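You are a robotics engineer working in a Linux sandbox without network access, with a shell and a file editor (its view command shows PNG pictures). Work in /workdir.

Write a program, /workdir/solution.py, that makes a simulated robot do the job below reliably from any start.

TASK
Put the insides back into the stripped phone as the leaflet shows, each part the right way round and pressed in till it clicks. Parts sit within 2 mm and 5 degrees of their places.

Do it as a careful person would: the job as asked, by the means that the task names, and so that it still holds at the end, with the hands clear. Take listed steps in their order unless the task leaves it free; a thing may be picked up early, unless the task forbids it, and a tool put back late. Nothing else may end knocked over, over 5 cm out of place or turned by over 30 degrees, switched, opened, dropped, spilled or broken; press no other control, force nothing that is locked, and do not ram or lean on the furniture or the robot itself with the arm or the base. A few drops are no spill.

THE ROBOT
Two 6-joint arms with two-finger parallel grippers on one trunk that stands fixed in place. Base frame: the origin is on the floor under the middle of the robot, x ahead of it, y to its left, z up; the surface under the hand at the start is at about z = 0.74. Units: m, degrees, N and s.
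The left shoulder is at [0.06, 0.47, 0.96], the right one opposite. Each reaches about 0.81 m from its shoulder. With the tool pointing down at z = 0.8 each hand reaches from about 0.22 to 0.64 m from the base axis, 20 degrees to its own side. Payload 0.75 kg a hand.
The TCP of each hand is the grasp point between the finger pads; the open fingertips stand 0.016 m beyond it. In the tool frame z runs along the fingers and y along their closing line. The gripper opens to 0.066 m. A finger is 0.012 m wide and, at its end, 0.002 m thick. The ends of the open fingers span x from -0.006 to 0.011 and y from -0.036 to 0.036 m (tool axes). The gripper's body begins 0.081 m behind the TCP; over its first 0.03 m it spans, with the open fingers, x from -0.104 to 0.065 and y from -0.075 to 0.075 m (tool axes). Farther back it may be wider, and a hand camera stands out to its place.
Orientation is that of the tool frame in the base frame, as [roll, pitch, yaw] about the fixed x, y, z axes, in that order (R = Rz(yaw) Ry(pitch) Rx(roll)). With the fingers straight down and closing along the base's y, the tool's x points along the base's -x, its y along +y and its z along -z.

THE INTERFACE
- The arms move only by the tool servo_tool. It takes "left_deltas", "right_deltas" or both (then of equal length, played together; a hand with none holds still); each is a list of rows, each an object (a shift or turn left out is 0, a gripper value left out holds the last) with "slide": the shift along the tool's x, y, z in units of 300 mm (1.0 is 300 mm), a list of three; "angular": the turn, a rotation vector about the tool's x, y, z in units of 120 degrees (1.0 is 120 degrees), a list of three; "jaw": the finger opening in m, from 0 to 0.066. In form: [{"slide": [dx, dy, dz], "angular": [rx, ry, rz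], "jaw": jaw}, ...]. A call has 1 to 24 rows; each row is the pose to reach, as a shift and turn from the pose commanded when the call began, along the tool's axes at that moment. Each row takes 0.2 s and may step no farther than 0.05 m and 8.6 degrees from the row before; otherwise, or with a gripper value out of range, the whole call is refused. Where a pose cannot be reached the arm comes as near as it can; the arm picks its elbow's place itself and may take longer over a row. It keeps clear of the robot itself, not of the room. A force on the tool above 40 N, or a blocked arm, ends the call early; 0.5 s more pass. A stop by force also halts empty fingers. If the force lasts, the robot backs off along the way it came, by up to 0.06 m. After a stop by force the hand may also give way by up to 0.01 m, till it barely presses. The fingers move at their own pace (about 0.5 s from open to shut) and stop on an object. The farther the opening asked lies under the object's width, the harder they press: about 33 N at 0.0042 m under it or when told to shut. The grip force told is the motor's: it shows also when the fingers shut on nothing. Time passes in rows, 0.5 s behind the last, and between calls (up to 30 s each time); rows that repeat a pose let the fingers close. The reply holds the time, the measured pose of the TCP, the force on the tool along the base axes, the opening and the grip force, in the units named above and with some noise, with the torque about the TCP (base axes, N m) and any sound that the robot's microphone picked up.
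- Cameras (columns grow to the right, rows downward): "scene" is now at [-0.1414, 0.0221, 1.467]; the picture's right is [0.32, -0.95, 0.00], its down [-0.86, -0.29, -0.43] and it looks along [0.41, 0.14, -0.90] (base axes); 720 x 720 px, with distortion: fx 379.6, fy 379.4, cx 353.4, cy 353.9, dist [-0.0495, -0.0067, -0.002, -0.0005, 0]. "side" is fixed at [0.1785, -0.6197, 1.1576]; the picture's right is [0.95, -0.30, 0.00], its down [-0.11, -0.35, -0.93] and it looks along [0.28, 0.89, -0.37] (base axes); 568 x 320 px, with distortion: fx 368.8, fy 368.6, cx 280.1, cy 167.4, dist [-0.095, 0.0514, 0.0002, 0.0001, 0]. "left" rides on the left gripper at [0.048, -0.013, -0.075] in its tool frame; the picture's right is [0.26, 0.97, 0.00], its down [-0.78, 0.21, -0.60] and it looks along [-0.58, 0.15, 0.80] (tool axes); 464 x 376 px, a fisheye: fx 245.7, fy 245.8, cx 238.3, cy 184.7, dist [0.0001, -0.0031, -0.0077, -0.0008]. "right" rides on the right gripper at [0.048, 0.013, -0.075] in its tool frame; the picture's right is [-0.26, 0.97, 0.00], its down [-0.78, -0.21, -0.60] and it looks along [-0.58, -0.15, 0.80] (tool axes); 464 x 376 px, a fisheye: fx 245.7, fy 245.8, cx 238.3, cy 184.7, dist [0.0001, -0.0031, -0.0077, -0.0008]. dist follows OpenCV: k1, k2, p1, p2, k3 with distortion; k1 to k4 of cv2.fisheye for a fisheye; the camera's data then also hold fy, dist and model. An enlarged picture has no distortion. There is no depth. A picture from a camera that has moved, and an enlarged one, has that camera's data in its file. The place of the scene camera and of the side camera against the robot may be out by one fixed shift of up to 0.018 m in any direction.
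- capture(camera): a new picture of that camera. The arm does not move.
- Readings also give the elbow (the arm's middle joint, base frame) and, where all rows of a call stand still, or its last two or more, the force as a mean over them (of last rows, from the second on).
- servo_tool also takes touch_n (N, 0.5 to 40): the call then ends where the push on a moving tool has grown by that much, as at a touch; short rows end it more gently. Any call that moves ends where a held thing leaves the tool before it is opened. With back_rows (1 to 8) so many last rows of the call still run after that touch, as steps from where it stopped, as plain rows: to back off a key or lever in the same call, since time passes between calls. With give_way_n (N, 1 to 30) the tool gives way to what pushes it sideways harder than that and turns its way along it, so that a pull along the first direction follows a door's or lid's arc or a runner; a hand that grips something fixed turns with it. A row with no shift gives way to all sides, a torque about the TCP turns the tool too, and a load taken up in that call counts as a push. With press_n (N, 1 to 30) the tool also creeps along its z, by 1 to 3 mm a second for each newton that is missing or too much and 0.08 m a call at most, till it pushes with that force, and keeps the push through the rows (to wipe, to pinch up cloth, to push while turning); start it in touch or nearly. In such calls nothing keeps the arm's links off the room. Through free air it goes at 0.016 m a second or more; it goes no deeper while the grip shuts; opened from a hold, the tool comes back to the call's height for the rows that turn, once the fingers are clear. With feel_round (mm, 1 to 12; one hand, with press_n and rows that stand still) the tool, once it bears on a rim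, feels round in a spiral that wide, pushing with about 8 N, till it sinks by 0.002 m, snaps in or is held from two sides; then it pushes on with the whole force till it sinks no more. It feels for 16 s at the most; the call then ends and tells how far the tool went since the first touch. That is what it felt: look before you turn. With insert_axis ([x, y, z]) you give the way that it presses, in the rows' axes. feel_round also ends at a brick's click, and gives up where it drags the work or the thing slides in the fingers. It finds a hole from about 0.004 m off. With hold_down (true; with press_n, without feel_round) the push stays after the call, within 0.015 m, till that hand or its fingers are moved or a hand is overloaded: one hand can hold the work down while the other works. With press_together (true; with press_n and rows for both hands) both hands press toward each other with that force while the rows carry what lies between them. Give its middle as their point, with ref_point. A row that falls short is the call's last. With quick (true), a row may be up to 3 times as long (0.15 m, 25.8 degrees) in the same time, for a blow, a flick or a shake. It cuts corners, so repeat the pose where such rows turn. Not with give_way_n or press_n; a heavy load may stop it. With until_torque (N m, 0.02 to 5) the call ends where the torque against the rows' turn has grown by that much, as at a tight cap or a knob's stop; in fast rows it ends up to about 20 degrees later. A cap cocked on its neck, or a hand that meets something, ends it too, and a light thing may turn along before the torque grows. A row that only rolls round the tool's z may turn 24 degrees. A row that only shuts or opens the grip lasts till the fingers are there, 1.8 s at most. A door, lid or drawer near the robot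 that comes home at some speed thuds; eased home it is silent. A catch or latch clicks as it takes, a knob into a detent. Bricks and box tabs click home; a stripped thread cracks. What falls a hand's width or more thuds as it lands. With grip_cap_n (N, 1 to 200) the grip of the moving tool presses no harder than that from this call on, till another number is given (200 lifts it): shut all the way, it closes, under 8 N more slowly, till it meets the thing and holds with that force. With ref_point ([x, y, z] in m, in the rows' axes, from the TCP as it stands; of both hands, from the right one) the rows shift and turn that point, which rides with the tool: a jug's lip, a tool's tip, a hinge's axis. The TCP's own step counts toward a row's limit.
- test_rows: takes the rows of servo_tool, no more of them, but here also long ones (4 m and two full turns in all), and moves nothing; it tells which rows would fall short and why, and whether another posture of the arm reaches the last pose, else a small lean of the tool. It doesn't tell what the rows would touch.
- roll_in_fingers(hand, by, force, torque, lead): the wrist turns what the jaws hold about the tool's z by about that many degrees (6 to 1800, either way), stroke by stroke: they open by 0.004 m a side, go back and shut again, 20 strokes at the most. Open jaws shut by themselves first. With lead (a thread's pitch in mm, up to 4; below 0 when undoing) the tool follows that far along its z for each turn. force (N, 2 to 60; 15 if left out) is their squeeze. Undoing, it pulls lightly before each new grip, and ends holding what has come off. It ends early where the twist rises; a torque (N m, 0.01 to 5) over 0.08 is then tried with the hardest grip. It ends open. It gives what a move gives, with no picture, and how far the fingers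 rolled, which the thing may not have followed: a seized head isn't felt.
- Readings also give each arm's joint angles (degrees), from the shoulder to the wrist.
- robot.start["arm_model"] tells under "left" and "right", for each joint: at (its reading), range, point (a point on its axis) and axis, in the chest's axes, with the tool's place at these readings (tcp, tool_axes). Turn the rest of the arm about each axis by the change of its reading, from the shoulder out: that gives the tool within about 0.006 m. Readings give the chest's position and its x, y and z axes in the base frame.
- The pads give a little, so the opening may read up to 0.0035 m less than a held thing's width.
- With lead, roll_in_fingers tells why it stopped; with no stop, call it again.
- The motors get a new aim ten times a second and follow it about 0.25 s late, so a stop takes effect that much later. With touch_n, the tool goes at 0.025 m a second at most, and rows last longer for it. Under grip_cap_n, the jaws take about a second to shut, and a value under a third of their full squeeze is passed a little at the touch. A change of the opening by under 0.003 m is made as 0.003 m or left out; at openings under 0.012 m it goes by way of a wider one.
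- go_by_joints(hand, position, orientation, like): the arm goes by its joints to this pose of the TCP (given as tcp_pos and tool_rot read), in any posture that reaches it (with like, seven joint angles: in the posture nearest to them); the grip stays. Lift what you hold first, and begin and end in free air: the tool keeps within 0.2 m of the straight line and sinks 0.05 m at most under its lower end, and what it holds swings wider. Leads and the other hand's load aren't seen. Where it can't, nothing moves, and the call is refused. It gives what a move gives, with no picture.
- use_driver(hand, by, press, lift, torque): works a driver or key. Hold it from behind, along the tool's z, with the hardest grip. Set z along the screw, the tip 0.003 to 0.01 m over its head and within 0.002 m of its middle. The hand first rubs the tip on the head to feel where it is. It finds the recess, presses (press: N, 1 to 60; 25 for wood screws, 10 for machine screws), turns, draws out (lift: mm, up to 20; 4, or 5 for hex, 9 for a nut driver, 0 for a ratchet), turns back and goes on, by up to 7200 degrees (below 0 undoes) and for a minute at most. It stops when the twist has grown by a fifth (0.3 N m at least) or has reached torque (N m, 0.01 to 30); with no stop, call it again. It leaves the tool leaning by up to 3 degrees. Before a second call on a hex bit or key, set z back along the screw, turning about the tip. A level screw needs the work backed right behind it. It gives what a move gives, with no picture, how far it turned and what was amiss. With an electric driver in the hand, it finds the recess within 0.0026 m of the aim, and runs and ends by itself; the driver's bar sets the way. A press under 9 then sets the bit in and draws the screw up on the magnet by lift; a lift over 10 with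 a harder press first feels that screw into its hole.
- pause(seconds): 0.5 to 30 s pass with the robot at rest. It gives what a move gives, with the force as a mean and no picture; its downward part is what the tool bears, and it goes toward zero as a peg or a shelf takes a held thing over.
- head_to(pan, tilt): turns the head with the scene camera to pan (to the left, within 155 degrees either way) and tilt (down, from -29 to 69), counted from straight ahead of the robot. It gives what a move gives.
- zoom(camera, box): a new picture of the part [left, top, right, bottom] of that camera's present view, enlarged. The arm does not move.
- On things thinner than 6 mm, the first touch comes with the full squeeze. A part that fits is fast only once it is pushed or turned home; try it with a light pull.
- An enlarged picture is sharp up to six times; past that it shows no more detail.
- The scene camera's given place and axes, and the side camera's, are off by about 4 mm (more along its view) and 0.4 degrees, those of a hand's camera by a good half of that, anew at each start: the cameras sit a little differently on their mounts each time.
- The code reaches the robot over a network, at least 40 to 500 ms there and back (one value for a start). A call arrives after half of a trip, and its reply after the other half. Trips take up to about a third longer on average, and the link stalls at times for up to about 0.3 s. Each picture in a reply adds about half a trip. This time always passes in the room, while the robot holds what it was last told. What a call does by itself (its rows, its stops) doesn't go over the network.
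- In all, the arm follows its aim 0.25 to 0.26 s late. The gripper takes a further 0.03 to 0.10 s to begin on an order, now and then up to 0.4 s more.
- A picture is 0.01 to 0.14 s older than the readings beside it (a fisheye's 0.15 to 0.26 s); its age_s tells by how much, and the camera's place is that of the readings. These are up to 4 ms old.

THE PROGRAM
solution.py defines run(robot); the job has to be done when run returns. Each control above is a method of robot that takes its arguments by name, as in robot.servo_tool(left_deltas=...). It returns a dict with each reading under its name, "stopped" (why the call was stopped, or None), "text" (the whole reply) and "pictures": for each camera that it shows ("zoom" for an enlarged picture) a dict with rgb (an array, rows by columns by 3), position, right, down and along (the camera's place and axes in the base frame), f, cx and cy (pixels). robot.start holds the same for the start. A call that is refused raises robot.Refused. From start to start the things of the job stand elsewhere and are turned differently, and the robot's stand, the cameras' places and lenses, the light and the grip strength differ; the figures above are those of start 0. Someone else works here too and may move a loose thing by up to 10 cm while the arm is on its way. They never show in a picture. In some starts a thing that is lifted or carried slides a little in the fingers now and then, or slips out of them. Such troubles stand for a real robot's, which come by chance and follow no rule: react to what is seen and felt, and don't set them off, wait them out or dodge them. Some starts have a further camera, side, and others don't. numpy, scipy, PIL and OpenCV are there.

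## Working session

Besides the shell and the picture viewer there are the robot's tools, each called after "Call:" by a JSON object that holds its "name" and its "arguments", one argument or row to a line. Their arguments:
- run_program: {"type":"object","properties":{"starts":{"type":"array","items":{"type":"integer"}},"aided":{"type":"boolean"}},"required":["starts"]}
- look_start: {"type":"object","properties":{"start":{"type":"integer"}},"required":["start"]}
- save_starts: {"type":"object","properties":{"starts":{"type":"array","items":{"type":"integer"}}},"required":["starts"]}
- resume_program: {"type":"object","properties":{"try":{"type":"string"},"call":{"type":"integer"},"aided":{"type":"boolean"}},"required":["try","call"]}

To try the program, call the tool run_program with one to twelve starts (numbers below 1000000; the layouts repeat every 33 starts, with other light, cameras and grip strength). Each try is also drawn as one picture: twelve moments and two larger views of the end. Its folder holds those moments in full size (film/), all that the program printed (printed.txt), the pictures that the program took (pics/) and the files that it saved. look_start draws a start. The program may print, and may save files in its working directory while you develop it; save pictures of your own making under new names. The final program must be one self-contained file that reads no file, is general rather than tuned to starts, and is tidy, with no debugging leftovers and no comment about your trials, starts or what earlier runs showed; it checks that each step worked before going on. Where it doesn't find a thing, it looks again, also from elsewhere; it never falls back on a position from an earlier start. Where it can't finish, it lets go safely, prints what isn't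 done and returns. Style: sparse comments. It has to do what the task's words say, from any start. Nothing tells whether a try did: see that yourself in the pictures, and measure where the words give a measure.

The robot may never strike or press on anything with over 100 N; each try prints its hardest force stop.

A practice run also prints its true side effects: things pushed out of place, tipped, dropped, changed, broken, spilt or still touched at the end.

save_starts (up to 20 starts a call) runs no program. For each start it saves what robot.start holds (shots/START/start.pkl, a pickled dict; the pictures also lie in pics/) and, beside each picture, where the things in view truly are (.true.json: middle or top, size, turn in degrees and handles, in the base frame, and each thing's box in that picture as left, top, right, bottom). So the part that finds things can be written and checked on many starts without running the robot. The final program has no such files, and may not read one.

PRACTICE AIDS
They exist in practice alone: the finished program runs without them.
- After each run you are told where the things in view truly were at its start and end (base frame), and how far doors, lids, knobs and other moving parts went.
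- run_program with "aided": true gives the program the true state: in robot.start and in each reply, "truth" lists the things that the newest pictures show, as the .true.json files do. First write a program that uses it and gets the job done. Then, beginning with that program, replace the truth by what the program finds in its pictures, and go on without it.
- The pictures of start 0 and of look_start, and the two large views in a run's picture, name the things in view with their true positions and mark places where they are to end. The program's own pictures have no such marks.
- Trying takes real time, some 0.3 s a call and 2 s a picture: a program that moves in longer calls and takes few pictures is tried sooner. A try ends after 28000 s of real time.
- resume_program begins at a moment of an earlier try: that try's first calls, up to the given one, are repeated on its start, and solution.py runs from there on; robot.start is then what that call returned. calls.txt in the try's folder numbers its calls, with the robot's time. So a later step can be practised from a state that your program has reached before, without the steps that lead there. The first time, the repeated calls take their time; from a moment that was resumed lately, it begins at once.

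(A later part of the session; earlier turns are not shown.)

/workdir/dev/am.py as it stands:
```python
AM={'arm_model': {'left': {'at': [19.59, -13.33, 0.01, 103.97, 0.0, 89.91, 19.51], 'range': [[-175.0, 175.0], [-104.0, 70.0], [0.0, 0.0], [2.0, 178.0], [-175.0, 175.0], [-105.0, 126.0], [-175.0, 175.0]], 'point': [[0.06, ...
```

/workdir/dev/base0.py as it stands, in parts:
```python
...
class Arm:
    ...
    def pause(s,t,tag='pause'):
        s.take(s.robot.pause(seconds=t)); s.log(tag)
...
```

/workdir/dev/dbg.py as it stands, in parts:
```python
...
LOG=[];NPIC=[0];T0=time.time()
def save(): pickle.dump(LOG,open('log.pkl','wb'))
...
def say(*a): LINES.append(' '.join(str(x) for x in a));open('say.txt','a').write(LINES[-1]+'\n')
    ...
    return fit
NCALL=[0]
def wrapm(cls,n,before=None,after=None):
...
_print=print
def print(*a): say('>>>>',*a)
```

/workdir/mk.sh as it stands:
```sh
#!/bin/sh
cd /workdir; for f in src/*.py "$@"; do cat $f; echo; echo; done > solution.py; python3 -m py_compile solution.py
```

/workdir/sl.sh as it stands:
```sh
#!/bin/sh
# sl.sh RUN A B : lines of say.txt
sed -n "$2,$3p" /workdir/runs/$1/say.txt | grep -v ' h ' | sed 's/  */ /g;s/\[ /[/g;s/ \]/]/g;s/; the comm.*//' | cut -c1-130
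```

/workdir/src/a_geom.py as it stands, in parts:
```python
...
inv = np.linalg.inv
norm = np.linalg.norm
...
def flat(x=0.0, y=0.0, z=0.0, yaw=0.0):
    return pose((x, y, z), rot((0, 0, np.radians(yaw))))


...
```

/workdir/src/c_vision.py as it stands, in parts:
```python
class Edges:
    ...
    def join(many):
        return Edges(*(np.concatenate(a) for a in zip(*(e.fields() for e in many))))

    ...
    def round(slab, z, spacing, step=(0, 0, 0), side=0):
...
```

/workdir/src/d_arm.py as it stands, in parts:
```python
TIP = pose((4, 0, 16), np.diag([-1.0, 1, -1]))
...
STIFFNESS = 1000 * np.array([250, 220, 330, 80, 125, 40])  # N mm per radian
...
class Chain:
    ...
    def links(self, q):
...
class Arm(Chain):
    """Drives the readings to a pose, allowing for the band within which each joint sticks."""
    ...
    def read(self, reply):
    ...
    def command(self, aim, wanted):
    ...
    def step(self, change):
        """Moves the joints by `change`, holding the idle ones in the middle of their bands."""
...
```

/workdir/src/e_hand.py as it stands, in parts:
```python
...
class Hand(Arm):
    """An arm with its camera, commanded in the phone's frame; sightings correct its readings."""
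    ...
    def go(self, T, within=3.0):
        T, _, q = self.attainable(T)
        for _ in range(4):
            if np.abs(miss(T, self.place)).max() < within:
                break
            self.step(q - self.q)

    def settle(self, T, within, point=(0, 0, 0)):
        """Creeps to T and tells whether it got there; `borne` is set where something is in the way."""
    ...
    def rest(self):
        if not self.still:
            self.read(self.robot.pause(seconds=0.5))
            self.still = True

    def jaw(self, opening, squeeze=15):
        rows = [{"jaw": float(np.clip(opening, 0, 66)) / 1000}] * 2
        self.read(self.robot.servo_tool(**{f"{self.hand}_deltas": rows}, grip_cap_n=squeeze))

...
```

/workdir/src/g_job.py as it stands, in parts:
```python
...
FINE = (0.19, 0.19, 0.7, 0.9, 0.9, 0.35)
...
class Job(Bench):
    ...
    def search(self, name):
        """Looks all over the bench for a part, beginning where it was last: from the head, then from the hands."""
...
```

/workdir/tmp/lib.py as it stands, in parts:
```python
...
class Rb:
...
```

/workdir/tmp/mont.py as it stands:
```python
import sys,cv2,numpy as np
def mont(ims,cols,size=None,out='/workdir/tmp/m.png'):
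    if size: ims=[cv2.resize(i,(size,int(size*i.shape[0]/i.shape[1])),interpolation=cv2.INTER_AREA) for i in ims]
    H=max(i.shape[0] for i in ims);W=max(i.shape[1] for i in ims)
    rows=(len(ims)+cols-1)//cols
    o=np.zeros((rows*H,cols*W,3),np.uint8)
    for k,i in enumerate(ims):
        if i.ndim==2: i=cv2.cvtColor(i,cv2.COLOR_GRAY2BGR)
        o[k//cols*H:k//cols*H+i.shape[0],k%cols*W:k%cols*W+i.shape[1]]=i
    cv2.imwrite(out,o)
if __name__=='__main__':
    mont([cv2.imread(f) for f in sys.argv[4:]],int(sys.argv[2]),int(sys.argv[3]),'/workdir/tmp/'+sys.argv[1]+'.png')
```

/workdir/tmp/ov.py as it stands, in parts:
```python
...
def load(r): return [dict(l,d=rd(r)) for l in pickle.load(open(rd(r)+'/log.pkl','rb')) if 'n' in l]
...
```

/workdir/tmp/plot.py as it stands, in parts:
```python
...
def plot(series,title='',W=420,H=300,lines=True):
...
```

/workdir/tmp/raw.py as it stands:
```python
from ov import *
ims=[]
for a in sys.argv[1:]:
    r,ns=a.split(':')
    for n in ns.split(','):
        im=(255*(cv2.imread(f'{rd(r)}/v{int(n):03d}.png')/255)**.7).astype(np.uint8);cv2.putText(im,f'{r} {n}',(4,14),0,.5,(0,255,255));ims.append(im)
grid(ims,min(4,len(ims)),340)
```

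```bash
cd /workdir/tmp && python3 raw.py 037_start40:1 038_start40:1 039_start40:1 036_start40:78,80,84,86,89
```

```text
(no output)
```

View /workdir/tmp/m.png

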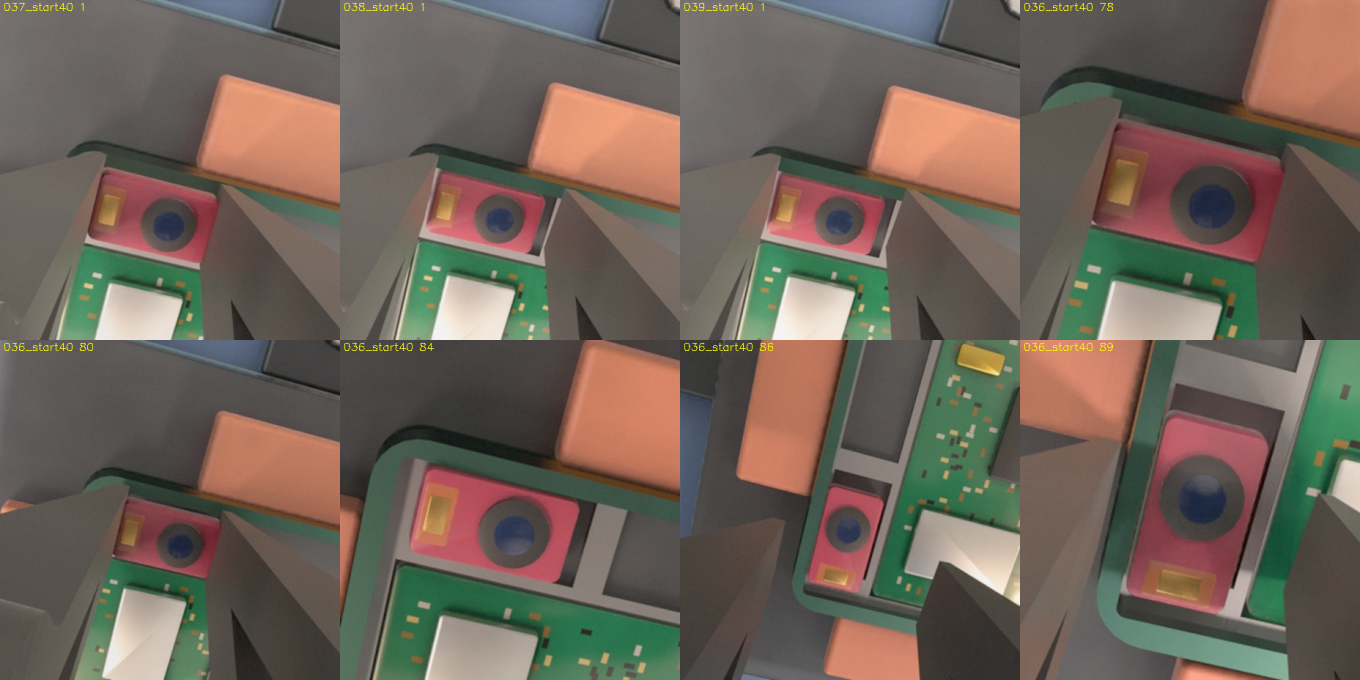

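```bash
cd /workdir && cat > tmp/rel2.py <<'EOF'
import glob,re,sys
def vec(l): return [float(x) for x in l[l.index('[')+1:l.index(']')].split()]
for d in sorted(glob.glob('/workdir/runs/'+sys.argv[1]+'*')):
    st=0
    for i,l in enumerate(open(d+'/say.txt')):
        if l.startswith('## PICK'):
            if st==1: st=2;prev=pick
            else: st=0
            pick=re.sub(r' cost.*','',l[8:].strip())
        if 'released' in l: r=vec(l);st=1
        if 'PRESS' in l: st=0
        if st==2 and re.search(r' r12 s',l) and not re.search('phone|short|long',l):
            v=vec(l);st=3
            print(f'{d[-2:]} {prev:62s} -> {v[0]:.1f} {v[1]:.1f} {v[5]:.1f}')
EOF
python3 tmp/rel2.py 036
cat > dev/e16.py <<'EOF'
def run(robot):
    robot.start.update(AM);robot.start.update(robot.pause(seconds=.5))
    robot.start['pictures']={h:robot.capture(camera=h)['pictures'][h] for h in ('left','right')}
    H=Hand(robot,'left');T=flat(z=30)@H.tip;H.go(T);rng=np.random.default_rng(0);D=[]
    for k in range(16):
        H.settle(flat(*rng.normal(0,2,3))@T,FINE);a=H.tip;f=H.force
        H.jaw(16,15);b=H.tip;H.jaw(16,2.5);c=H.tip;H.jaw(19.6,2.5);d=H.tip
        D.append([norm((b-a)[:3,3]),norm((c-b)[:3,3]),norm((d-c)[:3,3]),norm(H.force-f),H.width])
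    _print(np.array(D).T)
EOF
./mk.sh dev/dbg.py dev/am.py dev/e16.py
```

```text
55 charging board r yaw270 lean40 sk2 ti0 off21 h-1.0 gap10       -> 0.3 -1.1 0.1
55 vibration motor r yaw270 lean35 sk0 ti0 off3 h0.3 gap10        -> -0.3 -0.8 -0.2
55 loudspeaker r yaw270 lean35 sk0 ti0 off6 h0.3 gap10            -> 3.3 9.6 -3.6
55 battery r yaw0 lean25 sk10 ti0 off26 h2.3 gap2 G               -> -2.5 10.6 8.6
55 speaker cover r yaw0 lean40 sk0 ti0 off0 h-2.2 gap10           -> 0.5 -1.3 -0.1
58 battery r yaw0 lean15 sk0 ti0 off0 h0.3 gap8                   -> 0.5 -0.6 0.3
63 charging board r yaw270 lean30 sk0 ti0 off10 h-0.8 gap10       -> -0.3 -0.1 0.3
63 vibration motor r yaw270 lean30 sk0 ti0 off0 h0.3 gap10        -> -0.7 1.8 -0.7
63 battery r yaw0 lean25 sk4 ti0 off13 h1.2 gap8                  -> -1.0 -0.7 -0.1
63 speaker cover r yaw0 lean30 sk0 ti0 off0 h-2.0 gap10           -> 1.9 -0.2 -0.6
```

Call:
{"name": "resume_program", "arguments": {
  "try": "036_start40",
  "call": 317
}}

```text
start 40: the program ran to its end; ended at 533 s after 247 calls; force stops 0; side effects: none; picture: runs/040_start40/film.png
truly, at the start (base frame, m): main board middle [0.54, 0.303, 0.751], turned -79.0 degrees; charging board middle [0.565, -0.018, 0.751], turned -97.0 degrees; earpiece middle [0.524, 0.387, 0.751], turned -79.0 degrees; front camera middle [0.531, 0.352, 0.751], turned -79.0 degrees; main camera middle [0.463, 0.279, 0.752], turned -79.0 degrees; wide camera middle [0.446, 0.367, 0.752], turned -79.0 degrees; zoom camera middle [0.455, 0.323, 0.752], turned 11.0 degrees; loudspeaker middle [0.485, -0.011, 0.751], turned -97.0 degrees; vibration motor middle [0.479, -0.055, 0.751], turned -7.0 degrees; phone battery middle [0.555,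 -0.091, 0.751], turned -97.0 degrees; board shield middle [0.619, 0.317, 0.75], turned -79.0 degrees; speaker cover middle [0.473, -0.099, 0.75], turned -97.0 degrees; charging coil middle [0.606, 0.386, 0.75], turned -79.0 degrees; short parts rest middle [0.524, -0.061, 0.742], turned -97.0 degrees; long parts rest middle [0.533, 0.338, 0.742], turned -79.0 degrees; stripped phone frame middle [0.564, 0.135, 0.76], turned -88.0 degrees
truly, at the end (base frame, m): main board middle [0.552, 0.18, 0.761], turned -88.0 degrees; charging board middle [0.566, 0.069, 0.761], turned -88.0 degrees; earpiece middle [0.524, 0.387, 0.751], turned -79.0 degrees; front camera middle [0.537, 0.204, 0.763], turned -88.0 degrees; main camera middle [0.463, 0.279, 0.752], turned -79.0 degrees; wide camera middle [0.446, 0.367, 0.752], turned -79.0 degrees; zoom camera middle [0.455, 0.323, 0.752], turned 11.0 degrees; loudspeaker middle [0.485, -0.011, 0.751], turned -97.0 degrees; vibration motor middle [0.479, -0.055, 0.751], turned -7.0 degrees; phone battery middle [0.555, -0.091, 0.751], turned -97.0 degrees; board shield middle [0.619, 0.317, 0.75], turned -79.0 degrees; speaker cover middle [0.473, -0.099, 0.75], turned -97.0 degrees; charging coil middle [0.606, 0.386, 0.75], turned -79.0 degrees; stripped phone frame middle [0.563, 0.136, 0.76], turned -88.0 degrees; long parts rest middle [0.533, 0.338, 0.742], turned -79.0 degrees; short parts rest middle [0.524, -0.061, 0.742], turned -97.0 degrees
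[[ 0.    2.36  0.11  0.64  0.77  3.55  1.24  0.19  0.54  1.42  0.16  0.1   0.14  0.88  0.22  1.43]
 [ 0.    0.    0.    0.    0.    0.    0.    0.    0.    0.    0.    0.    0.    0.    0.    0.  ]
 [ 0.    0.    0.    1.85  3.69  0.03  1.62  0.17  0.13  0.11  0.29  0.1   0.14  0.15  0.14  1.89]
 [ 1.11  0.9   1.77  5.07  2.92  1.97  8.53  1.18  0.93  2.46  1.59  1.94  1.28  3.84  1.14  3.75]
 [19.7  19.7  19.7  19.7  19.7  19.7  19.7  19.7  19.7  19.7  19.7  19.7  19.7  19.7  19.7  19.7 ]]
```

```bash
cd /workdir
cat > dev/e17.py <<'EOF'
def run(robot):
    robot.start.update(AM);robot.start.update(robot.pause(seconds=.5))
    robot.start['pictures']={h:robot.capture(camera=h)['pictures'][h] for h in ('left','right')}
    H=Hand(robot,'left');T=flat(z=30)@H.tip;H.go(T)
    def sv(rows,**k): H.read(robot.servo_tool(left_deltas=rows,**k))
    V={'1row':lambda j:sv([{'jaw':j}],grip_cap_n=200),'2row':lambda j:sv([{'jaw':j}]*2,grip_cap_n=200),'cap':lambda j:sv([{'jaw':j}],grip_cap_n=2.5),
       'quick':lambda j:sv([{'jaw':j}],quick=True,grip_cap_n=200),'give':lambda j:sv([{'jaw':j}],give_way_n=30),'touch':lambda j:sv([{'jaw':j}],touch_n=.5),
       'back':lambda j:sv([{},{'jaw':j}],touch_n=.5,back_rows=1),'both':lambda j:H.read(robot.servo_tool(left_deltas=[{'jaw':j}],right_deltas=[{}])),
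       'other':lambda j:H.read(robot.servo_tool(right_deltas=[{'jaw':j}])),'torque':lambda j:sv([{'jaw':j}],until_torque=.02)}
    for n,f in V.items():
        D=[];F=[];dt=[]
        try:
          for k in range(12):
            H.step(np.zeros(6));H.read(robot.pause(seconds=1));a=H.tip;f0=H.force;q=H.q;t=H.reply['t']
            f((.016,.0196)[k%2]);dt.append(H.reply['t']-t);w=H.width;H.read(robot.pause(seconds=1))
            D.append(norm((H.tip-a)[:3,3]));F.append(H.force-f0);LOG.append((n,q,H.q,f0,H.force))
        except robot.Refused as e: _print(n,str(e)[:80]);continue
        _print(n,np.round(D,1),np.sqrt(np.mean(np.square(F),0)),round(np.mean(dt),2),w,H.width)
    save()
EOF
./mk.sh dev/dbg.py dev/am.py dev/e17.py
```

```text
(no output)
```

Call:
{"name": "resume_program", "arguments": {
  "try": "036_start40",
  "call": 317
}}

```text
start 40: the program crashed; ended at 634 s after 248 calls; force stops 0; side effects: none; picture: runs/041_start40/film.png
truly, at the start (base frame, m): main board middle [0.54, 0.303, 0.751], turned -79.0 degrees; charging board middle [0.565, -0.018, 0.751], turned -97.0 degrees; earpiece middle [0.524, 0.387, 0.751], turned -79.0 degrees; front camera middle [0.531, 0.352, 0.751], turned -79.0 degrees; main camera middle [0.463, 0.279, 0.752], turned -79.0 degrees; wide camera middle [0.446, 0.367, 0.752], turned -79.0 degrees; zoom camera middle [0.455, 0.323, 0.752], turned 11.0 degrees; loudspeaker middle [0.485, -0.011, 0.751], turned -97.0 degrees; vibration motor middle [0.479, -0.055, 0.751], turned -7.0 degrees; phone battery middle [0.555, -0.091, 0.751], turned -97.0 degrees; board shield middle [0.619, 0.317, 0.75], turned -79.0 degrees; speaker cover middle [0.473, -0.099, 0.75], turned -97.0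 degrees; charging coil middle [0.606, 0.386, 0.75], turned -79.0 degrees; short parts rest middle [0.524, -0.061, 0.742], turned -97.0 degrees; long parts rest middle [0.533, 0.338, 0.742], turned -79.0 degrees; stripped phone frame middle [0.564, 0.135, 0.76], turned -88.0 degrees
truly, at the end (base frame, m): main board middle [0.552, 0.18, 0.761], turned -88.0 degrees; charging board middle [0.566, 0.069, 0.761], turned -88.0 degrees; earpiece middle [0.524, 0.387, 0.751], turned -79.0 degrees; front camera middle [0.537, 0.204, 0.763], turned -88.0 degrees; main camera middle [0.463, 0.279, 0.752], turned -79.0 degrees; wide camera middle [0.446, 0.367, 0.752], turned -79.0 degrees; zoom camera middle [0.455, 0.323, 0.752], turned 11.0 degrees; loudspeaker middle [0.485, -0.011, 0.751], turned -97.0 degrees; vibration motor middle [0.479, -0.055, 0.751], turned -7.0 degrees; phone battery middle [0.555, -0.091, 0.751], turned -97.0 degrees; board shield middle [0.619, 0.317, 0.75], turned -79.0 degrees; speaker cover middle [0.473, -0.099, 0.75], turned -97.0 degrees; charging coil middle [0.606, 0.386, 0.75], turned -79.0 degrees; stripped phone frame middle [0.563, 0.136, 0.76], turned -88.0 degrees; long parts rest middle [0.533, 0.338, 0.742], turned -79.0 degrees; short parts rest middle [0.524, -0.061, 0.742], turned -97.0 degrees
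1row [0.3 0.3 0.  0.  0.  0.  0.  0.  0.  0.  0.  0. ] [1.75 1.21 0.71] 1.23 19.7 19.7
2row [0. 0. 0. 0. 0. 0. 0. 0. 0. 0. 0. 0.] [0.98 0.92 0.35] 1.07 19.7 19.7
cap [0.  0.  0.  0.  0.1 0.  0.  0.  0.  0.  0.  0. ] [0.48 1.11 0.51] 1.33 19.7 19.7
quick [0. 0. 0. 0. 0. 0. 0. 0. 0. 0. 0. 0.] [0.71 0.76 0.64] 1.25 19.7 19.7
give [0. 0. 0. 0. 0. 0. 0. 0. 0. 0. 0. 0.] [0.9  1.01 0.62] 1.25 19.7 19.7
Traceback (most recent call last):
  File "solution.py", line 1389, in run
    f((.016,.0196)[k%2]);dt.append(H.reply['t']-t);w=H.width;H.read(robot.pause(seconds=1))
    ~^^^^^^^^^^^^^^^^^^^
  File "solution.py", line 1381, in <lambda>
    'quick':lambda j:sv([{'jaw':j}],quick=True,grip_cap_n=200),'give':lambda j:sv([{'jaw':j}],give_way_n=30),'touch':lambda j:sv([{'jaw':j}],touch_n=.5),
                                                                                                                              ~~^^^^^^^^^^^^^^^^^^^^^^^^
  File "solution.py", line 1379, in sv
    def sv(rows,**k): H.read(robot.servo_tool(left_deltas=rows,**k))
                      ~~~~~~^^^^^^^^^^^^^^^^^^^^^^^^^^^^^^^^^^^^^^^^
  File "solution.py", line 1345, in g
    if after: after(self,r,*a)
              ~~~~~^^^^^^^^^^^
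  File "solution.py", line 1351, in _rd
    if x or reply.get('stopped'): say('  !! call',CALLS[0],'t',reply['t'],x,(reply.get('stopped') or '')[:60],round(self.width,1))
                                                  ^^^^^
NameError: name 'CALLS' is not defined. Did you mean: 'SCALES'?
```

```bash
cd /workdir && sed -i 's/^NCALL=\[0\]/NCALL=[0];CALLS=[0]/' dev/dbg.py && cat > dev/e16.py <<'EOF'
def run(robot):
    robot.start.update(AM);robot.start.update(robot.pause(seconds=.5))
    robot.start['pictures']={h:robot.capture(camera=h)['pictures'][h] for h in ('left','right')}
    H=Hand(robot,'left');T=flat(z=30)@H.tip;H.go(T);rng=np.random.default_rng(0)
    np.set_printoptions(precision=1)
    for v in (0,1,2):
      D=[]
      for k in range(24):
        H.settle(flat(*rng.normal(0,2,3))@T,FINE);a=H.tip;q=H.q;aim=H.aim
        if v==1: H.step(np.zeros(6))
        if v==2: H.command(H.q-H.sag,np.zeros(6))
        H.rest();b=H.tip;q1=H.q;aim1=H.aim
        H.jaw(16,15);c=H.tip;q2=H.q;H.jaw(19.6,2.5);d=H.tip
        D.append([norm((b-a)[:2,3]),norm((c-b)[:2,3]),norm((d-c)[:2,3]),abs((d-b)[2,3])]);LOG.append((v,q,aim,q1,aim1,q2,H.q,H.sag.copy(),H.band))
      _print(v,np.round(10*np.array(D).T).astype(int))
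    save()
EOF
./mk.sh dev/dbg.py dev/am.py dev/e16.py
```

```text
(no output)
```

Call:
{"name": "resume_program", "arguments": {
  "try": "036_start40",
  "call": 317
}}

```text
start 40: the program ran to its end; ended at 1528 s after 1312 calls; force stops 0; side effects: none; picture: runs/042_start40/film.png
truly, at the start (base frame, m): main board middle [0.54, 0.303, 0.751], turned -79.0 degrees; charging board middle [0.565, -0.018, 0.751], turned -97.0 degrees; earpiece middle [0.524, 0.387, 0.751], turned -79.0 degrees; front camera middle [0.531, 0.352, 0.751], turned -79.0 degrees; main camera middle [0.463, 0.279, 0.752], turned -79.0 degrees; wide camera middle [0.446, 0.367, 0.752], turned -79.0 degrees; zoom camera middle [0.455, 0.323, 0.752], turned 11.0 degrees; loudspeaker middle [0.485, -0.011, 0.751], turned -97.0 degrees; vibration motor middle [0.479, -0.055, 0.751], turned -7.0 degrees; phone battery middle [0.555, -0.091, 0.751], turned -97.0 degrees; board shield middle [0.619, 0.317, 0.75], turned -79.0 degrees; speaker cover middle [0.473, -0.099, 0.75], turned -97.0 degrees; charging coil middle [0.606, 0.386, 0.75], turned -79.0 degrees; short parts rest middle [0.524, -0.061, 0.742], turned -97.0 degrees; long parts rest middle [0.533, 0.338, 0.742], turned -79.0 degrees; stripped phone frame middle [0.564, 0.135, 0.76], turned -88.0 degrees
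truly, at the end (base frame, m): main board middle [0.552, 0.18, 0.761], turned -88.0 degrees; charging board middle [0.566, 0.069, 0.761], turned -88.0 degrees; earpiece middle [0.524, 0.387, 0.751], turned -79.0 degrees; front camera middle [0.537, 0.204, 0.763], turned -88.0 degrees; main camera middle [0.463, 0.279, 0.752], turned -79.0 degrees; wide camera middle [0.446, 0.367, 0.752], turned -79.0 degrees; zoom camera middle [0.455, 0.323, 0.752], turned 11.0 degrees; loudspeaker middle [0.485, -0.011, 0.751], turned -97.0 degrees; vibration motor middle [0.479, -0.055, 0.751], turned -7.0 degrees; phone battery middle [0.555, -0.091, 0.751], turned -97.0 degrees; board shield middle [0.619, 0.317, 0.75], turned -79.0 degrees; speaker cover middle [0.473, -0.099, 0.75], turned -97.0 degrees; charging coil middle [0.606, 0.386, 0.75], turned -79.0 degrees; stripped phone frame middle [0.563, 0.136, 0.76], turned -88.0 degrees; long parts rest middle [0.533, 0.338, 0.742], turned -79.0 degrees; short parts rest middle [0.524, -0.061, 0.742], turned -97.0 degrees
0 [[ 0  0  0  0  0  0  0  0  0  0  0  0  0  0  0  0  0  0  0  0  0  0  0  0]
 [ 8  0  4  0  4 10 13  3  0  0  0  8  0  1  5  0  7  1 10  3  0  3  1  0]
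 [ 8  0  5  0  1  9 14  4  0  0  0  7  0  8  1  0  1  1  0  8  1  0  1  0]
 [ 1  0  3  0  0  6 34  6  0  0  0 26  0  3  5  0 19  0  8  6  0  1  0  0]]
1 [[ 1  0  1  6  0  0  0  0  1  0  0  1  6  0  0  0  2  7  0  1  0  0  1  1]
 [ 0  0  1  0  3  0  0  0  1  5  0 12 15  7  2  1  0  1  3  0  0  1 10 10]
 [ 0  0  0  0  2  0  0  0  0  6  0  2  0  0  4  0  0  0  6  0  0  1  3 12]
 [ 0  0  0  0  3  0  0  0  0  3  0 13 14 28  6  0  0  0 25  0  0  1  1  8]]
2 [[ 1  2  1  0  0  1  2  0  1  1  1  1  4  0  1  1  2  1  1  7  7  0  0  4]
 [ 7 11  0  0  0  0  1  0  0  1  0  8  1  0  1  0  0  1  4  0  1  0  1  1]
 [ 1  0  0  0  0  0  0  0  0  0  0  0  0  0  0  0  0  0  3  0  0  0  1  0]
 [16 28  0  0  0  0  0  0  0  0  0 28  0  0  0  0  0  0  0  0  0  0  0  0]]
```

```bash
cd /workdir && cat > dev/e18.py <<'EOF'
def run(robot):
    robot.start.update(AM);robot.start.update(robot.pause(seconds=.5))
    robot.start['pictures']={h:robot.capture(camera=h)['pictures'][h] for h in ('left','right')}
    H=Hand(robot,'left');T=flat(z=30)@H.tip;H.go(T)
    def rec(tag):
        r=robot.pause(seconds=3);H.read(r);LOG.append((tag,r['t'],H.q,H.aim,H.force,np.array(r['left_moment'])))
    def jaw(j,n=1): H.read(robot.servo_tool(left_deltas=[{'jaw':j}]*n))
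    H.command(H.q-H.sag,np.zeros(6))
    for k in range(8): rec('p')
    for trial in range(6):
        c=H.q-H.sag
        if trial%2: H.command(c+np.radians([0,.7,0,0,-.7,0]),np.zeros(6));rec('W')
        H.command(c,np.zeros(6));rec('C')
        for k in range(10): jaw((.016,.0196)[k%2],1+trial//2);rec('j')
    save()
EOF
./mk.sh dev/dbg.py dev/am.py dev/e18.py
```

```text
(no output)
```

Call:
{"name": "resume_program", "arguments": {
  "try": "036_start40",
  "call": 317
}}

```text
start 40: the program ran to its end; ended at 667 s after 153 calls; force stops 0; side effects: none; picture: runs/043_start40/film.png
truly, at the start (base frame, m): main board middle [0.54, 0.303, 0.751], turned -79.0 degrees; charging board middle [0.565, -0.018, 0.751], turned -97.0 degrees; earpiece middle [0.524, 0.387, 0.751], turned -79.0 degrees; front camera middle [0.531, 0.352, 0.751], turned -79.0 degrees; main camera middle [0.463, 0.279, 0.752], turned -79.0 degrees; wide camera middle [0.446, 0.367, 0.752], turned -79.0 degrees; zoom camera middle [0.455, 0.323, 0.752], turned 11.0 degrees; loudspeaker middle [0.485, -0.011, 0.751], turned -97.0 degrees; vibration motor middle [0.479, -0.055, 0.751], turned -7.0 degrees; phone battery middle [0.555, -0.091, 0.751], turned -97.0 degrees; board shield middle [0.619, 0.317, 0.75], turned -79.0 degrees; speaker cover middle [0.473, -0.099, 0.75], turned -97.0 degrees; charging coil middle [0.606, 0.386, 0.75], turned -79.0 degrees; short parts rest middle [0.524, -0.061, 0.742], turned -97.0 degrees; long parts rest middle [0.533, 0.338, 0.742], turned -79.0 degrees; stripped phone frame middle [0.564, 0.135, 0.76], turned -88.0 degrees
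truly, at the end (base frame, m): main board middle [0.552, 0.18, 0.761], turned -88.0 degrees; charging board middle [0.566, 0.069, 0.761], turned -88.0 degrees; earpiece middle [0.524, 0.387, 0.751], turned -79.0 degrees; front camera middle [0.537, 0.204, 0.763], turned -88.0 degrees; main camera middle [0.463, 0.279, 0.752], turned -79.0 degrees; wide camera middle [0.446, 0.367, 0.752], turned -79.0 degrees; zoom camera middle [0.455, 0.323, 0.752], turned 11.0 degrees; loudspeaker middle [0.485, -0.011, 0.751], turned -97.0 degrees; vibration motor middle [0.479, -0.055, 0.751], turned -7.0 degrees; phone battery middle [0.555, -0.091, 0.751], turned -97.0 degrees; board shield middle [0.619, 0.317, 0.75], turned -79.0 degrees; speaker cover middle [0.473, -0.099, 0.75], turned -97.0 degrees; charging coil middle [0.606, 0.386, 0.75], turned -79.0 degrees; stripped phone frame middle [0.563, 0.136, 0.76], turned -88.0 degrees; long parts rest middle [0.533, 0.338, 0.742], turned -79.0 degrees; short parts rest middle [0.524, -0.061, 0.742], turned -97.0 degrees
```

```bash
cd /workdir/tmp && cat lib.py | head -30; cat plot.py | head -30
```

```text
import pickle,glob,sys
for _f in sorted(glob.glob('/workdir/src/*.py')): exec(open(_f).read())
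from mont import mont
from plot import plot
np.set_printoptions(precision=2,suppress=True,linewidth=200)
def campic(p): return pose(np.array(p['position'])*1000,Rotation.from_matrix(np.c_[p['right'],p['down'],p['along']]).as_matrix())
def draw(v,E,T,k=1,im=None):
    if im is None: im=cv2.resize(np.ascontiguousarray(v.rgb[...,::-1]),None,fx=k,fy=k)
    s=Scan(v,E,T,.5)
    if len(s.index):
      w=s.nearest(s.shift(T)[0],.12)[1]
      for u,ww in zip(s.uv,w): cv2.circle(im,tuple((((u+.5)*k-.5)*16).astype(int)),12,(0,255,0) if ww>.2 else (0,0,255),-1,cv2.LINE_AA,4)
    return im
def tw(T): return twist(T)*[1,1,1,57.3,57.3,57.3]
class Rb:
    def __init__(s,n): s.start=pickle.load(open(f'/workdir/shots/{n}/start.pkl','rb'))
import cv2,numpy as np
COL=[(255,0,0),(0,140,0),(0,0,255),(200,0,200),(0,160,200),(160,160,0),(0,0,0)]
def plot(series,title='',W=420,H=300,lines=True):
    im=np.full((H,W,3),255,np.uint8)
    X=np.concatenate([s[0] for s in series]);Y=np.concatenate([s[1] for s in series])
    x0,x1,y0,y1=X.min(),X.max()+1e-9,Y.min(),Y.max()+1e-9
    f=lambda x,y:(int(45+(x-x0)/(x1-x0)*(W-55)),int(H-20-(y-y0)/(y1-y0)*(H-40)))
    if y0<0<y1: cv2.line(im,f(x0,0),f(x1,0),(200,200,200))
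    for k,(x,y) in enumerate(series):
        P=[f(a,b) for a,b in zip(x,y)]
        if lines: cv2.polylines(im,[np.array(P)],False,COL[k%7],1,cv2.LINE_AA)
        for p in P: cv2.circle(im,p,2,COL[k%7],-1)
    for t,p in ((title,(60,12)),(f'{y1:.2f}',(0,25)),(f'{y0:.2f}',(0,H-20)),(f'{x0:.2f}',(40,H-4)),(f'{x1:.2f}',(W-50,H-4))): cv2.putText(im,t,p,0,0.4,(0,0,0))
    return im
```

```bash
cd /workdir/tmp && cat > nz.py <<'EOF'
from lib import *
L=pickle.load(open('/workdir/runs/043_start40/log.pkl','rb'))
A=Arm(Rb(0),'left');X=[];Y=[]
for tag,t,q,aim,F,M in L:
    T,ax,pt=A.links(q);p=(T@inv(TIP))[:3,3]
    tau=np.cross(ax,p-pt)@F+ax@M*1000
    d=q-tau/STIFFNESS-aim   # true aim - commanded
    X.append(np.degrees(d));Y.append(np.r_[np.cross(ax,p-pt).T@d,np.degrees(ax.T@d)])
X=np.array(X);Y=np.array(Y);X-=X.mean(0);Y-=Y.mean(0);n=np.arange(len(X));Q=np.degrees([l[2] for l in L]);Q-=Q[0]
print(''.join(l[0] for l in L),np.degrees(L[0][2]))
im=np.vstack([plot([(n,X[:,i]) for i in range(6)],'joint aim offset deg (b g r m y c)',1100,260),plot([(n,Y[:,i]) for i in range(3)],'cart mm',1100,220),plot([(n,Y[:,i]) for i in range(3,6)],'cart deg',1100,200),plot([(n,Q[:,i]) for i in range(6)],'q',1100,160)])
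cv2.imwrite('m.png',im)
EOF
python3 nz.py
```

```text
ppppppppCjjjjjjjjjjWCjjjjjjjjjjCjjjjjjjjjjWCjjjjjjjjjjCjjjjjjjjjjWCjjjjjjjjjj [ 31.42  53.51  52.86  -5.26  78.39 -51.61]
```

View /workdir/tmp/m.png

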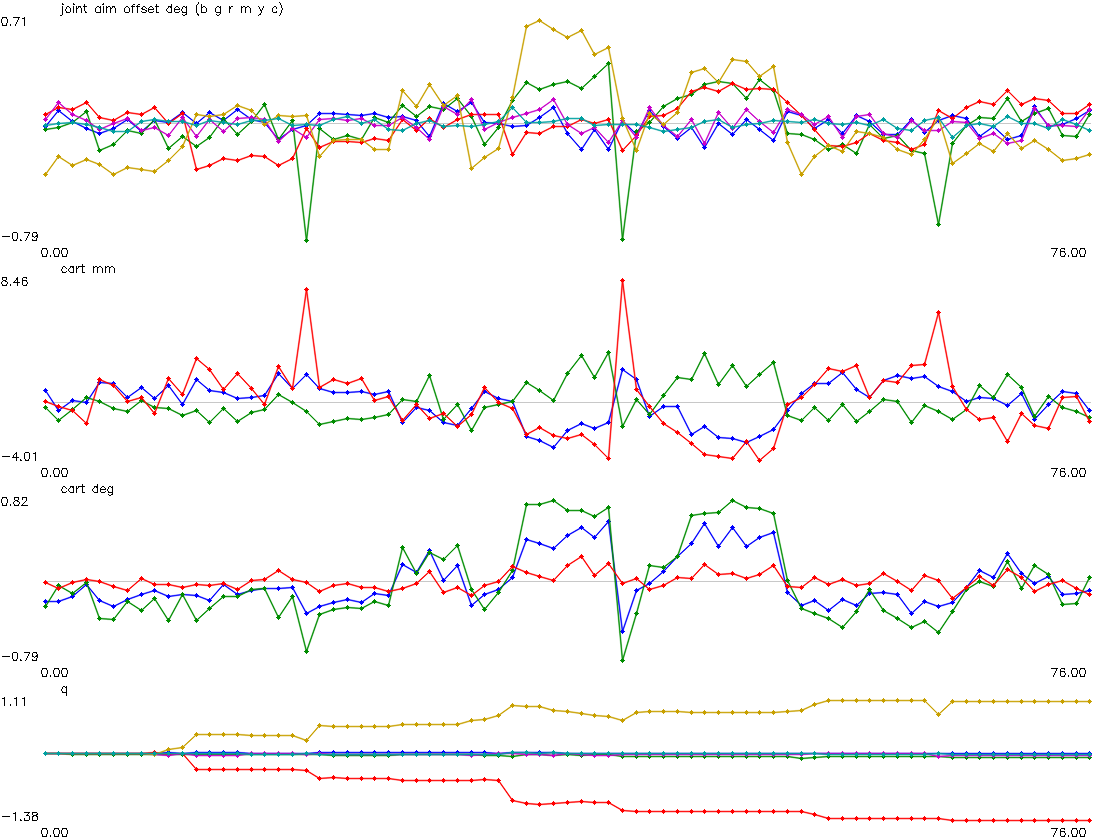

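```bash
cd /workdir/tmp && cat > nz2.py <<'EOF'
from lib import *
L=pickle.load(open('/workdir/runs/042_start40/log.pkl','rb'))
I=lambda a:' '.join(f'{x:4d}' for x in np.round(100*np.degrees(a)).astype(int))
for v,q,aim,q1,aim1,q2,q3,sag,band in L:
    if np.abs(q3-q1).max()>np.radians(.14): print(v,'q-aim',I(q1-aim1),'|d1',I((q2-q1)[[0,1,2,4]]),'|d2',I((q3-q2)[[0,1,2,4]]))
print('sag',I(np.mean([l[7] for l in L],0)),'sd',I(np.std([l[7] for l in L],0)),'band',I(np.mean([l[8] for l in L],0)))
EOF
python3 nz2.py
```

```text
0 q-aim  -21  177   30    5  -12  -15 |d1    0   -4    5   18 |d2   16    3   -2   -8
0 q-aim    3   83   95    5   -3    9 |d1    0    1  -16   -4 |d2    1    2   -2  -22
0 q-aim  -18  137   -3    3   45    7 |d1   10    4    2  -29 |d2    0   -2   62  -49
0 q-aim   -1  196   26    6  -13   22 |d1    1   -3  -17   34 |d2    2    2    8  -22
0 q-aim    2   82   79    3  -17    4 |d1    0    0  -15    4 |d2   -3    0  -38   32
0 q-aim    5  187   19    5  -22    5 |d1    0    2    2   -1 |d2   -1    0    1   19
0 q-aim  -19  158    0    5   18  -19 |d1   -1   -2   13   -5 |d2    2   -1    2   -1
0 q-aim  -19  138   86    5  -36  -10 |d1    5    1  -39   40 |d2    1    0    1    0
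0 q-aim   21  139   61    0    2   31 |d1   -7   -1  -15   -2 |d2    0    0    0    0
0 q-aim  -16  119   72    8  -10    1 |d1    4    2   -4    2 |d2   -2    0  -13   -2
0 q-aim    3  160   60    4  -66  -21 |d1   -1   -5    8    0 |d2    0    2   -4    4
1 q-aim    4  157   70    3   -9   -2 |d1   -4   -3  -20   -4 |d2    0    2   -6    3
1 q-aim    1  137   48    7   15   -3 |d1    3   -3  -25   -2 |d2    0    0    0    0
1 q-aim   -1  164   66    6  -26   10 |d1    0   -1  -52   54 |d2    0    0   -2    3
1 q-aim   -1  138   16    5   19   12 |d1   -1    3    1  -11 |d2    3   -2    8  -18
1 q-aim    0  191    7    5   22    2 |d1   -1    3   38  -49 |d2    0   -1    7    6
1 q-aim   -1  173   60    7  -31    3 |d1   -1   -1  -13   46 |d2    1    3   -6  -26
2 q-aim    1  156   48    9   -2    0 |d1    0   -1  -30   24 |d2    1    2   -5    4
2 q-aim    0  158   50    8    2   -3 |d1    1   -2  -51   42 |d2    0    0    0    0
2 q-aim    3  159   50    1  -15    6 |d1    0   -9  -38   39 |d2    0   -2    4   -4
2 q-aim   -4  158   38    2   -6    0 |d1   -1    0    1    9 |d2    1    2   -3   10
sag    1  159   32    5    0    2 sd    2    4   17    2   16    6 band   16  120   40   10   29   24
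```

```bash
cd /workdir && grep -n 'released\|grip' runs/036_start55/say.txt | sed -n 25,45p | cut -c1-90; sed -n 1862,1868p runs/036_start58/calls.txt; ./sl.sh 036_start55 313 345
```

```text
248:  grip 12.2 12.5
253:  grip 12.6 4.5
254:  == released [-0.16  0.03 -1.5   0.    0.    0.07] call 958
262:  grip 12.2 12.2
276:  grip 13.0 3.2
277:  == released [-0.03  0.17 -1.5   0.    0.   -0.07] call 1130
290:  grip 12.6 15.8
297:  grip 12.6 5.3
298:  == released [-0.23 -0.06 -1.5   0.    0.    0.15] call 1230
313:  grip 12.2 12.2
318:  grip 12.6 5.1
319:  == released [ 0.34 -0.01 -1.5   0.    0.    0.41] call 1310
355:  grip 12.2 11.6
366:  grip 12.6 5.2
367:  == released [-0.15  0.03 -1.5   0.    0.    0.27] call 1420
383:  grip 56.5 16.0
395:  grip 30.6 0.0
396:  == released [ 0.36  0.61 -1.5   0.    0.   -0.5 ] call 1522
405:  grip 57.2 15.7
416:  grip 57.6 5.0
417:  == released [ 0.18  0.06 -1.5   0.    0.   -0.2 ] call 1615
1862 1568.1 s zoom
1863 1568.3 s zoom
1864 1569.4 s servo_tool
1865 1571.5 s servo_tool
1866 1572.3 s go_by_joints
1867 1573.2 s go_by_joints
1868 1574.3 s go_by_joints
 grip 12.2 12.2
 held [0.14 -0.52 -0.27 0.45 0.12 0.08] call 1284
 v215 r phone r7 s0.81 [-0.63 -0.27 0.62 -0.06 -0.07 -0.16]
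 v216 r loudsp r2 s0.84 [-0.16 -0.1 -0. -0.28 -0.16 -0.93]
 v217 r loudsp r2 s0.85 [-0.01 0.01 -0. 0.01 0.02 0.08]
 grip 12.6 5.1
 == released [0.34 -0.01 -1.5 0. 0. 0.41] call 1310
## PICK loudspeaker l yaw270 lean25 sk0 ti0 off6 h0.8 gap10 cost1.4 to [53. -15. 6.] call 1310 real 914
 v218 l phone r8 s0.78 [-0.39 -0.45 0.23 -0.15 -0.12 -0.07]
 v219 l loudsp r12 s0.00 [3.3 9.57 5.75 0. -0. -3.6]
 v220 l loudsp r6 s0.00 [5.81 5.18 0.51 0.07 -0.15 16.81]
 v221 l loudsp r35 s0.06 [-35.49 32.66 -2.27 32.48 5.34 -176.57]
 v222 l loudsp r10 s0.00 [7.26 2.8 -12.75 0.38 0.23 64.16]
 v222 l loudsp r10 s0.00 [3.47 7.36 0.05 0.19 -0.14 -110.99]
 v222 l loudsp r10 s0.00 [7.56 10.76 -12.43 -0.03 -0.03 63.21]
 v222 l loudsp r10 s0.00 [2.7 9.98 -1.01 -0.15 0.05 -106.32]
 v222 l loudsp r10 s0.00 [-3.3 15.79 10.24 0.12 -0.05 -176.23]
 v222 l loudsp r10 s0.00 [20.24 -7.03 -10.95 -0.4 0.87 143.78]
 v222 l loudsp r10 s0.00 [5.13 1.19 10.62 2.23 -0.99 -104.01]
 v222 l loudsp r10 s0.00 [8.98 5.84 0.78 0.31 -0.39 63.69]
>>>> loudspeaker: it isn't where it was
```

```bash
cd /workdir && cat > tmp/rel3.py <<'EOF'
import subprocess,re
for l in subprocess.run('python3 tmp/rel.py 036',shell=True,capture_output=True,text=True).stdout.splitlines():
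    if l.startswith('=='): C=[x.split() for x in open(f'runs/036_start{l[3:]}/calls.txt')];C={int(c[0]):c for c in C if c and c[0].isdigit()};print();continue
    c=int(l.split()[1][1:]);v=[float(x) for x in l.split('->')[1].split()[:3]]
    print('*'*(max(abs(v[0]),abs(v[1]),abs(v[2])/4)>.9)+'/'.join(f'{float(C[k][1])-float(C[k-1][1]):.1f}' for k in range(c-6,c) if C[k][3]=='servo_tool'),end=' ')
EOF
python3 tmp/rel3.py; ./mk.sh dev/dbg.py dev/am.py dev/e15.py
```

```text
1.3/1.6 1.2/1.1 *1.2/1.1 
1.3/1.0 1.1/1.0 1.1/1.0 1.2/1.0 1.2/1.2 1.1/1.6 1.1/1.1 *1.8/1.0 1.1/1.6 1.1/1.6 1.2/1.0 1.2/1.7 1.1/1.1 1.2/1.5 
1.1/1.1 1.1/1.2 1.1/1.0 1.1/1.7 *1.1/1.5 1.1/1.5 1.6/1.0 1.1/1.0 *1.2/1.8 1.1/1.5 1.1/1.7 1.1/1.0 1.1/1.0 *1.1/2.1 *1.2/1.0 
1.3/2.0 1.3/1.6 1.3/1.5 1.3/1.6 1.3/1.1 1.2/1.2 1.2/1.1 1.3/1.0 1.2/2.1 1.3/1.9 *1.3/1.1 1.3/2.4 1.3/1.6 1.3/1.1 
```

Call:
{"name": "resume_program", "arguments": {
  "try": "036_start58",
  "call": 1865
}}

```text
start 58: the program ran to its end; ended at 1573 s after 4 calls; force stops 0; side effects: none; picture: runs/044_start58/film.png
truly, at the start (base frame, m): main board middle [0.54, 0.229, 0.753], turned -89.0 degrees; charging board middle [0.512, -0.113, 0.753], turned -94.0 degrees; earpiece middle [0.539, 0.315, 0.754], turned -89.0 degrees; front camera middle [0.54, 0.279, 0.754], turned -89.0 degrees; main camera middle [0.46, 0.219, 0.755], turned -89.0 degrees; wide camera middle [0.459, 0.309, 0.755], turned -89.0 degrees; zoom camera middle [0.46, 0.264, 0.755], turned 1.0 degrees; loudspeaker middle [0.432, -0.11, 0.753], turned -94.0 degrees; vibration motor middle [0.428, -0.155, 0.753], turned -4.0 degrees; phone battery middle [0.506, -0.187, 0.753], turned -94.0 degrees; board shield middle [0.62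, 0.23, 0.752], turned -89.0 degrees; speaker cover middle [0.425, -0.199, 0.752], turned -94.0 degrees; charging coil middle [0.619, 0.3, 0.752], turned -89.0 degrees; long parts rest middle [0.54, 0.265, 0.745], turned -89.0 degrees; stripped phone frame middle [0.532, 0.061, 0.762], turned -94.0 degrees; short parts rest middle [0.473, -0.158, 0.745], turned -94.0 degrees
truly, at the end (base frame, m): main board middle [0.525, 0.106, 0.763], turned -95.0 degrees; charging board middle [0.526, -0.006, 0.763], turned -94.0 degrees; earpiece middle [0.538, 0.129, 0.764], turned -93.0 degrees; front camera middle [0.515, 0.131, 0.764], turned -93.0 degrees; main camera middle [0.561, 0.123, 0.765], turned -94.0 degrees; wide camera middle [0.559, 0.108, 0.765], turned -94.0 degrees; zoom camera middle [0.558, 0.093, 0.765], turned -93.0 degrees; loudspeaker middle [0.512, 0.009, 0.763], turned -93.0 degrees; vibration motor middle [0.546, 0.006, 0.763], turned -94.0 degrees; phone battery middle [0.531, 0.051, 0.764], turned -94.0 degrees; board shield middle [0.62, 0.23, 0.752], turned -89.0 degrees; speaker cover middle [0.527, 0.002, 0.767], turned -84.0 degrees; charging coil middle [0.531, 0.051, 0.767], turned -94.0 degrees; stripped phone frame middle [0.531, 0.061, 0.762], turned -94.0 degrees; short parts rest middle [0.473, -0.158, 0.745], turned -94.0 degrees; leaflet middle [0.77, 0.0, 0.869], turned -93.0 degrees
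right 59.4 [528.11   0.11 769.14] [-1.1 -0.5  0.2]
```

```bash
cd /workdir && cat > dev/e19.py <<'EOF'
def run(robot):
    robot.start.update(AM);robot.start.update(robot.pause(seconds=.5))
    robot.start['pictures']={h:robot.capture(camera=h)['pictures'][h] for h in ('left','right')}
    H=Hand(robot,'left');out=[]
    def jaw(js,**k):
        t=H.reply['t'];H.read(robot.servo_tool(left_deltas=[{'jaw':j/1000} for j in js],**k))
        out.append(f"{js[0]:.1f}..{js[-1]:.1f} {k.get('grip_cap_n','')}: w{H.width:.1f} f{H.squeeze:.1f} dt{H.reply['t']-t:.1f}")
    jaw([0],grip_cap_n=1);jaw([0],grip_cap_n=15);jaw([15.2],grip_cap_n=15);_print(H.reply['text'][:300]);jaw([0]);jaw([15.8]);jaw([0]);jaw([12.9]);jaw([15.9]);jaw([0]);jaw([13.4]);jaw([16.4]);jaw([20])
    H.go(flat(z=30)@H.tip)
    jaw([20+.5*k for k in range(1,10)]);jaw([30]);jaw([30+.25*k for k in range(1,9)]);jaw([40]);jaw([41]);jaw([42]);jaw([50]);jaw([66],grip_cap_n=1);jaw([20],grip_cap_n=15);jaw([66],grip_cap_n=1);jaw([20],grip_cap_n=15);jaw([66],grip_cap_n=200)
    _print('; '.join(out))
EOF
./mk.sh dev/dbg.py dev/am.py dev/e19.py
```

```text
(no output)
```

Call:
{"name": "resume_program", "arguments": {
  "try": "036_start40",
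  "call": 315
}}

```text
start 40: the program ran to its end; ended at 336 s after 29 calls; force stops 0; side effects: none; picture: runs/045_start40/film.png
truly, at the start (base frame, m): main board middle [0.54, 0.303, 0.751], turned -79.0 degrees; charging board middle [0.565, -0.018, 0.751], turned -97.0 degrees; earpiece middle [0.524, 0.387, 0.751], turned -79.0 degrees; front camera middle [0.531, 0.352, 0.751], turned -79.0 degrees; main camera middle [0.463, 0.279, 0.752], turned -79.0 degrees; wide camera middle [0.446, 0.367, 0.752], turned -79.0 degrees; zoom camera middle [0.455, 0.323, 0.752], turned 11.0 degrees; loudspeaker middle [0.485, -0.011, 0.751], turned -97.0 degrees; vibration motor middle [0.479, -0.055, 0.751], turned -7.0 degrees; phone battery middle [0.555, -0.091, 0.751], turned -97.0 degrees; board shield middle [0.619, 0.317, 0.75], turned -79.0 degrees; speaker cover middle [0.473, -0.099, 0.75], turned -97.0 degrees; charging coil middle [0.606, 0.386, 0.75], turned -79.0 degrees; short parts rest middle [0.524, -0.061, 0.742], turned -97.0 degrees; long parts rest middle [0.533, 0.338, 0.742], turned -79.0 degrees; stripped phone frame middle [0.564, 0.135, 0.76], turned -88.0 degrees
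truly, at the end (base frame, m): main board middle [0.552, 0.18, 0.761], turned -88.0 degrees; charging board middle [0.566, 0.069, 0.761], turned -88.0 degrees; earpiece middle [0.524, 0.387, 0.751], turned -79.0 degrees; front camera middle [0.539, 0.203, 0.763], turned -86.0 degrees; main camera middle [0.463, 0.279, 0.752], turned -79.0 degrees; wide camera middle [0.446, 0.367, 0.752], turned -79.0 degrees; zoom camera middle [0.455, 0.323, 0.752], turned 11.0 degrees; loudspeaker middle [0.485, -0.011, 0.751], turned -97.0 degrees; vibration motor middle [0.479, -0.055, 0.751], turned -7.0 degrees; phone battery middle [0.555, -0.091, 0.751], turned -97.0 degrees; board shield middle [0.619, 0.317, 0.75], turned -79.0 degrees; speaker cover middle [0.473, -0.099, 0.75], turned -97.0 degrees; charging coil middle [0.606, 0.386, 0.75], turned -79.0 degrees; stripped phone frame middle [0.564, 0.136, 0.76], turned -88.0 degrees; long parts rest middle [0.533, 0.338, 0.742], turned -79.0 degrees; short parts rest middle [0.524, -0.061, 0.742], turned -97.0 degrees
t: 304.9
left_tcp_pos: [0.5377, 0.1988, 0.7802]
left_tool_rot: [-179.5, -7.0, 95.6]
left_ft_force: [3.7, -3.0, -0.5]
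left_mean force: [0.95, -0.37, 0.48]
left_moment: [0.03, 0.07, 0.01]
left_gripper_width: 0.0149
left_gripper_force: 29.2
left_joint angles: [31.5, 56.1, 0.0, 53.2, -5.5, 75.4, -51.3]

0.0..0.0 1: w15.8 f3.5 dt1.8; 0.0..0.0 15: w15.2 f13.6 dt0.9; 15.2..15.2 15: w14.9 f29.2 dt1.7; 0.0..0.0 : w15.2 f15.9 dt0.9; 15.8..15.8 : w16.3 f0.2 dt1.4; 0.0..0.0 : w15.0 f14.3 dt1.0; 12.9..12.9 : w15.0 f13.5 dt0.9; 15.9..15.9 : w16.2 f0.0 dt1.4; 0.0..0.0 : w15.2 f14.9 dt1.6; 13.4..13.4 : w15.4 f12.3 dt0.9; 16.4..16.4 : w16.6 f0.3 dt1.4; 20.0..20.0 : w19.5 f0.1 dt0.9; 20.5..24.5 : w25.6 f0.0 dt2.5; 30.0..30.0 : w29.6 f0.1 dt1.0; 30.2..32.0 : w32.6 f0.0 dt2.3; 40.0..40.0 : w39.7 f0.1 dt1.1; 41.0..41.0 : w39.7 f0.1 dt0.9; 42.0..42.0 : w42.6 f0.0 dt1.3; 50.0..50.0 : w49.6 f0.0 dt0.9; 66.0..66.0 1: w65.6 f0.1 dt1.1; 20.0..20.0 15: w20.6 f0.1 dt2.7; 66.0..66.0 1: w65.9 f0.2 dt1.0; 20.0..20.0 15: w19.8 f0.2 dt2.5; 66.0..66.0 200: w65.8 f0.1 dt1.2
```

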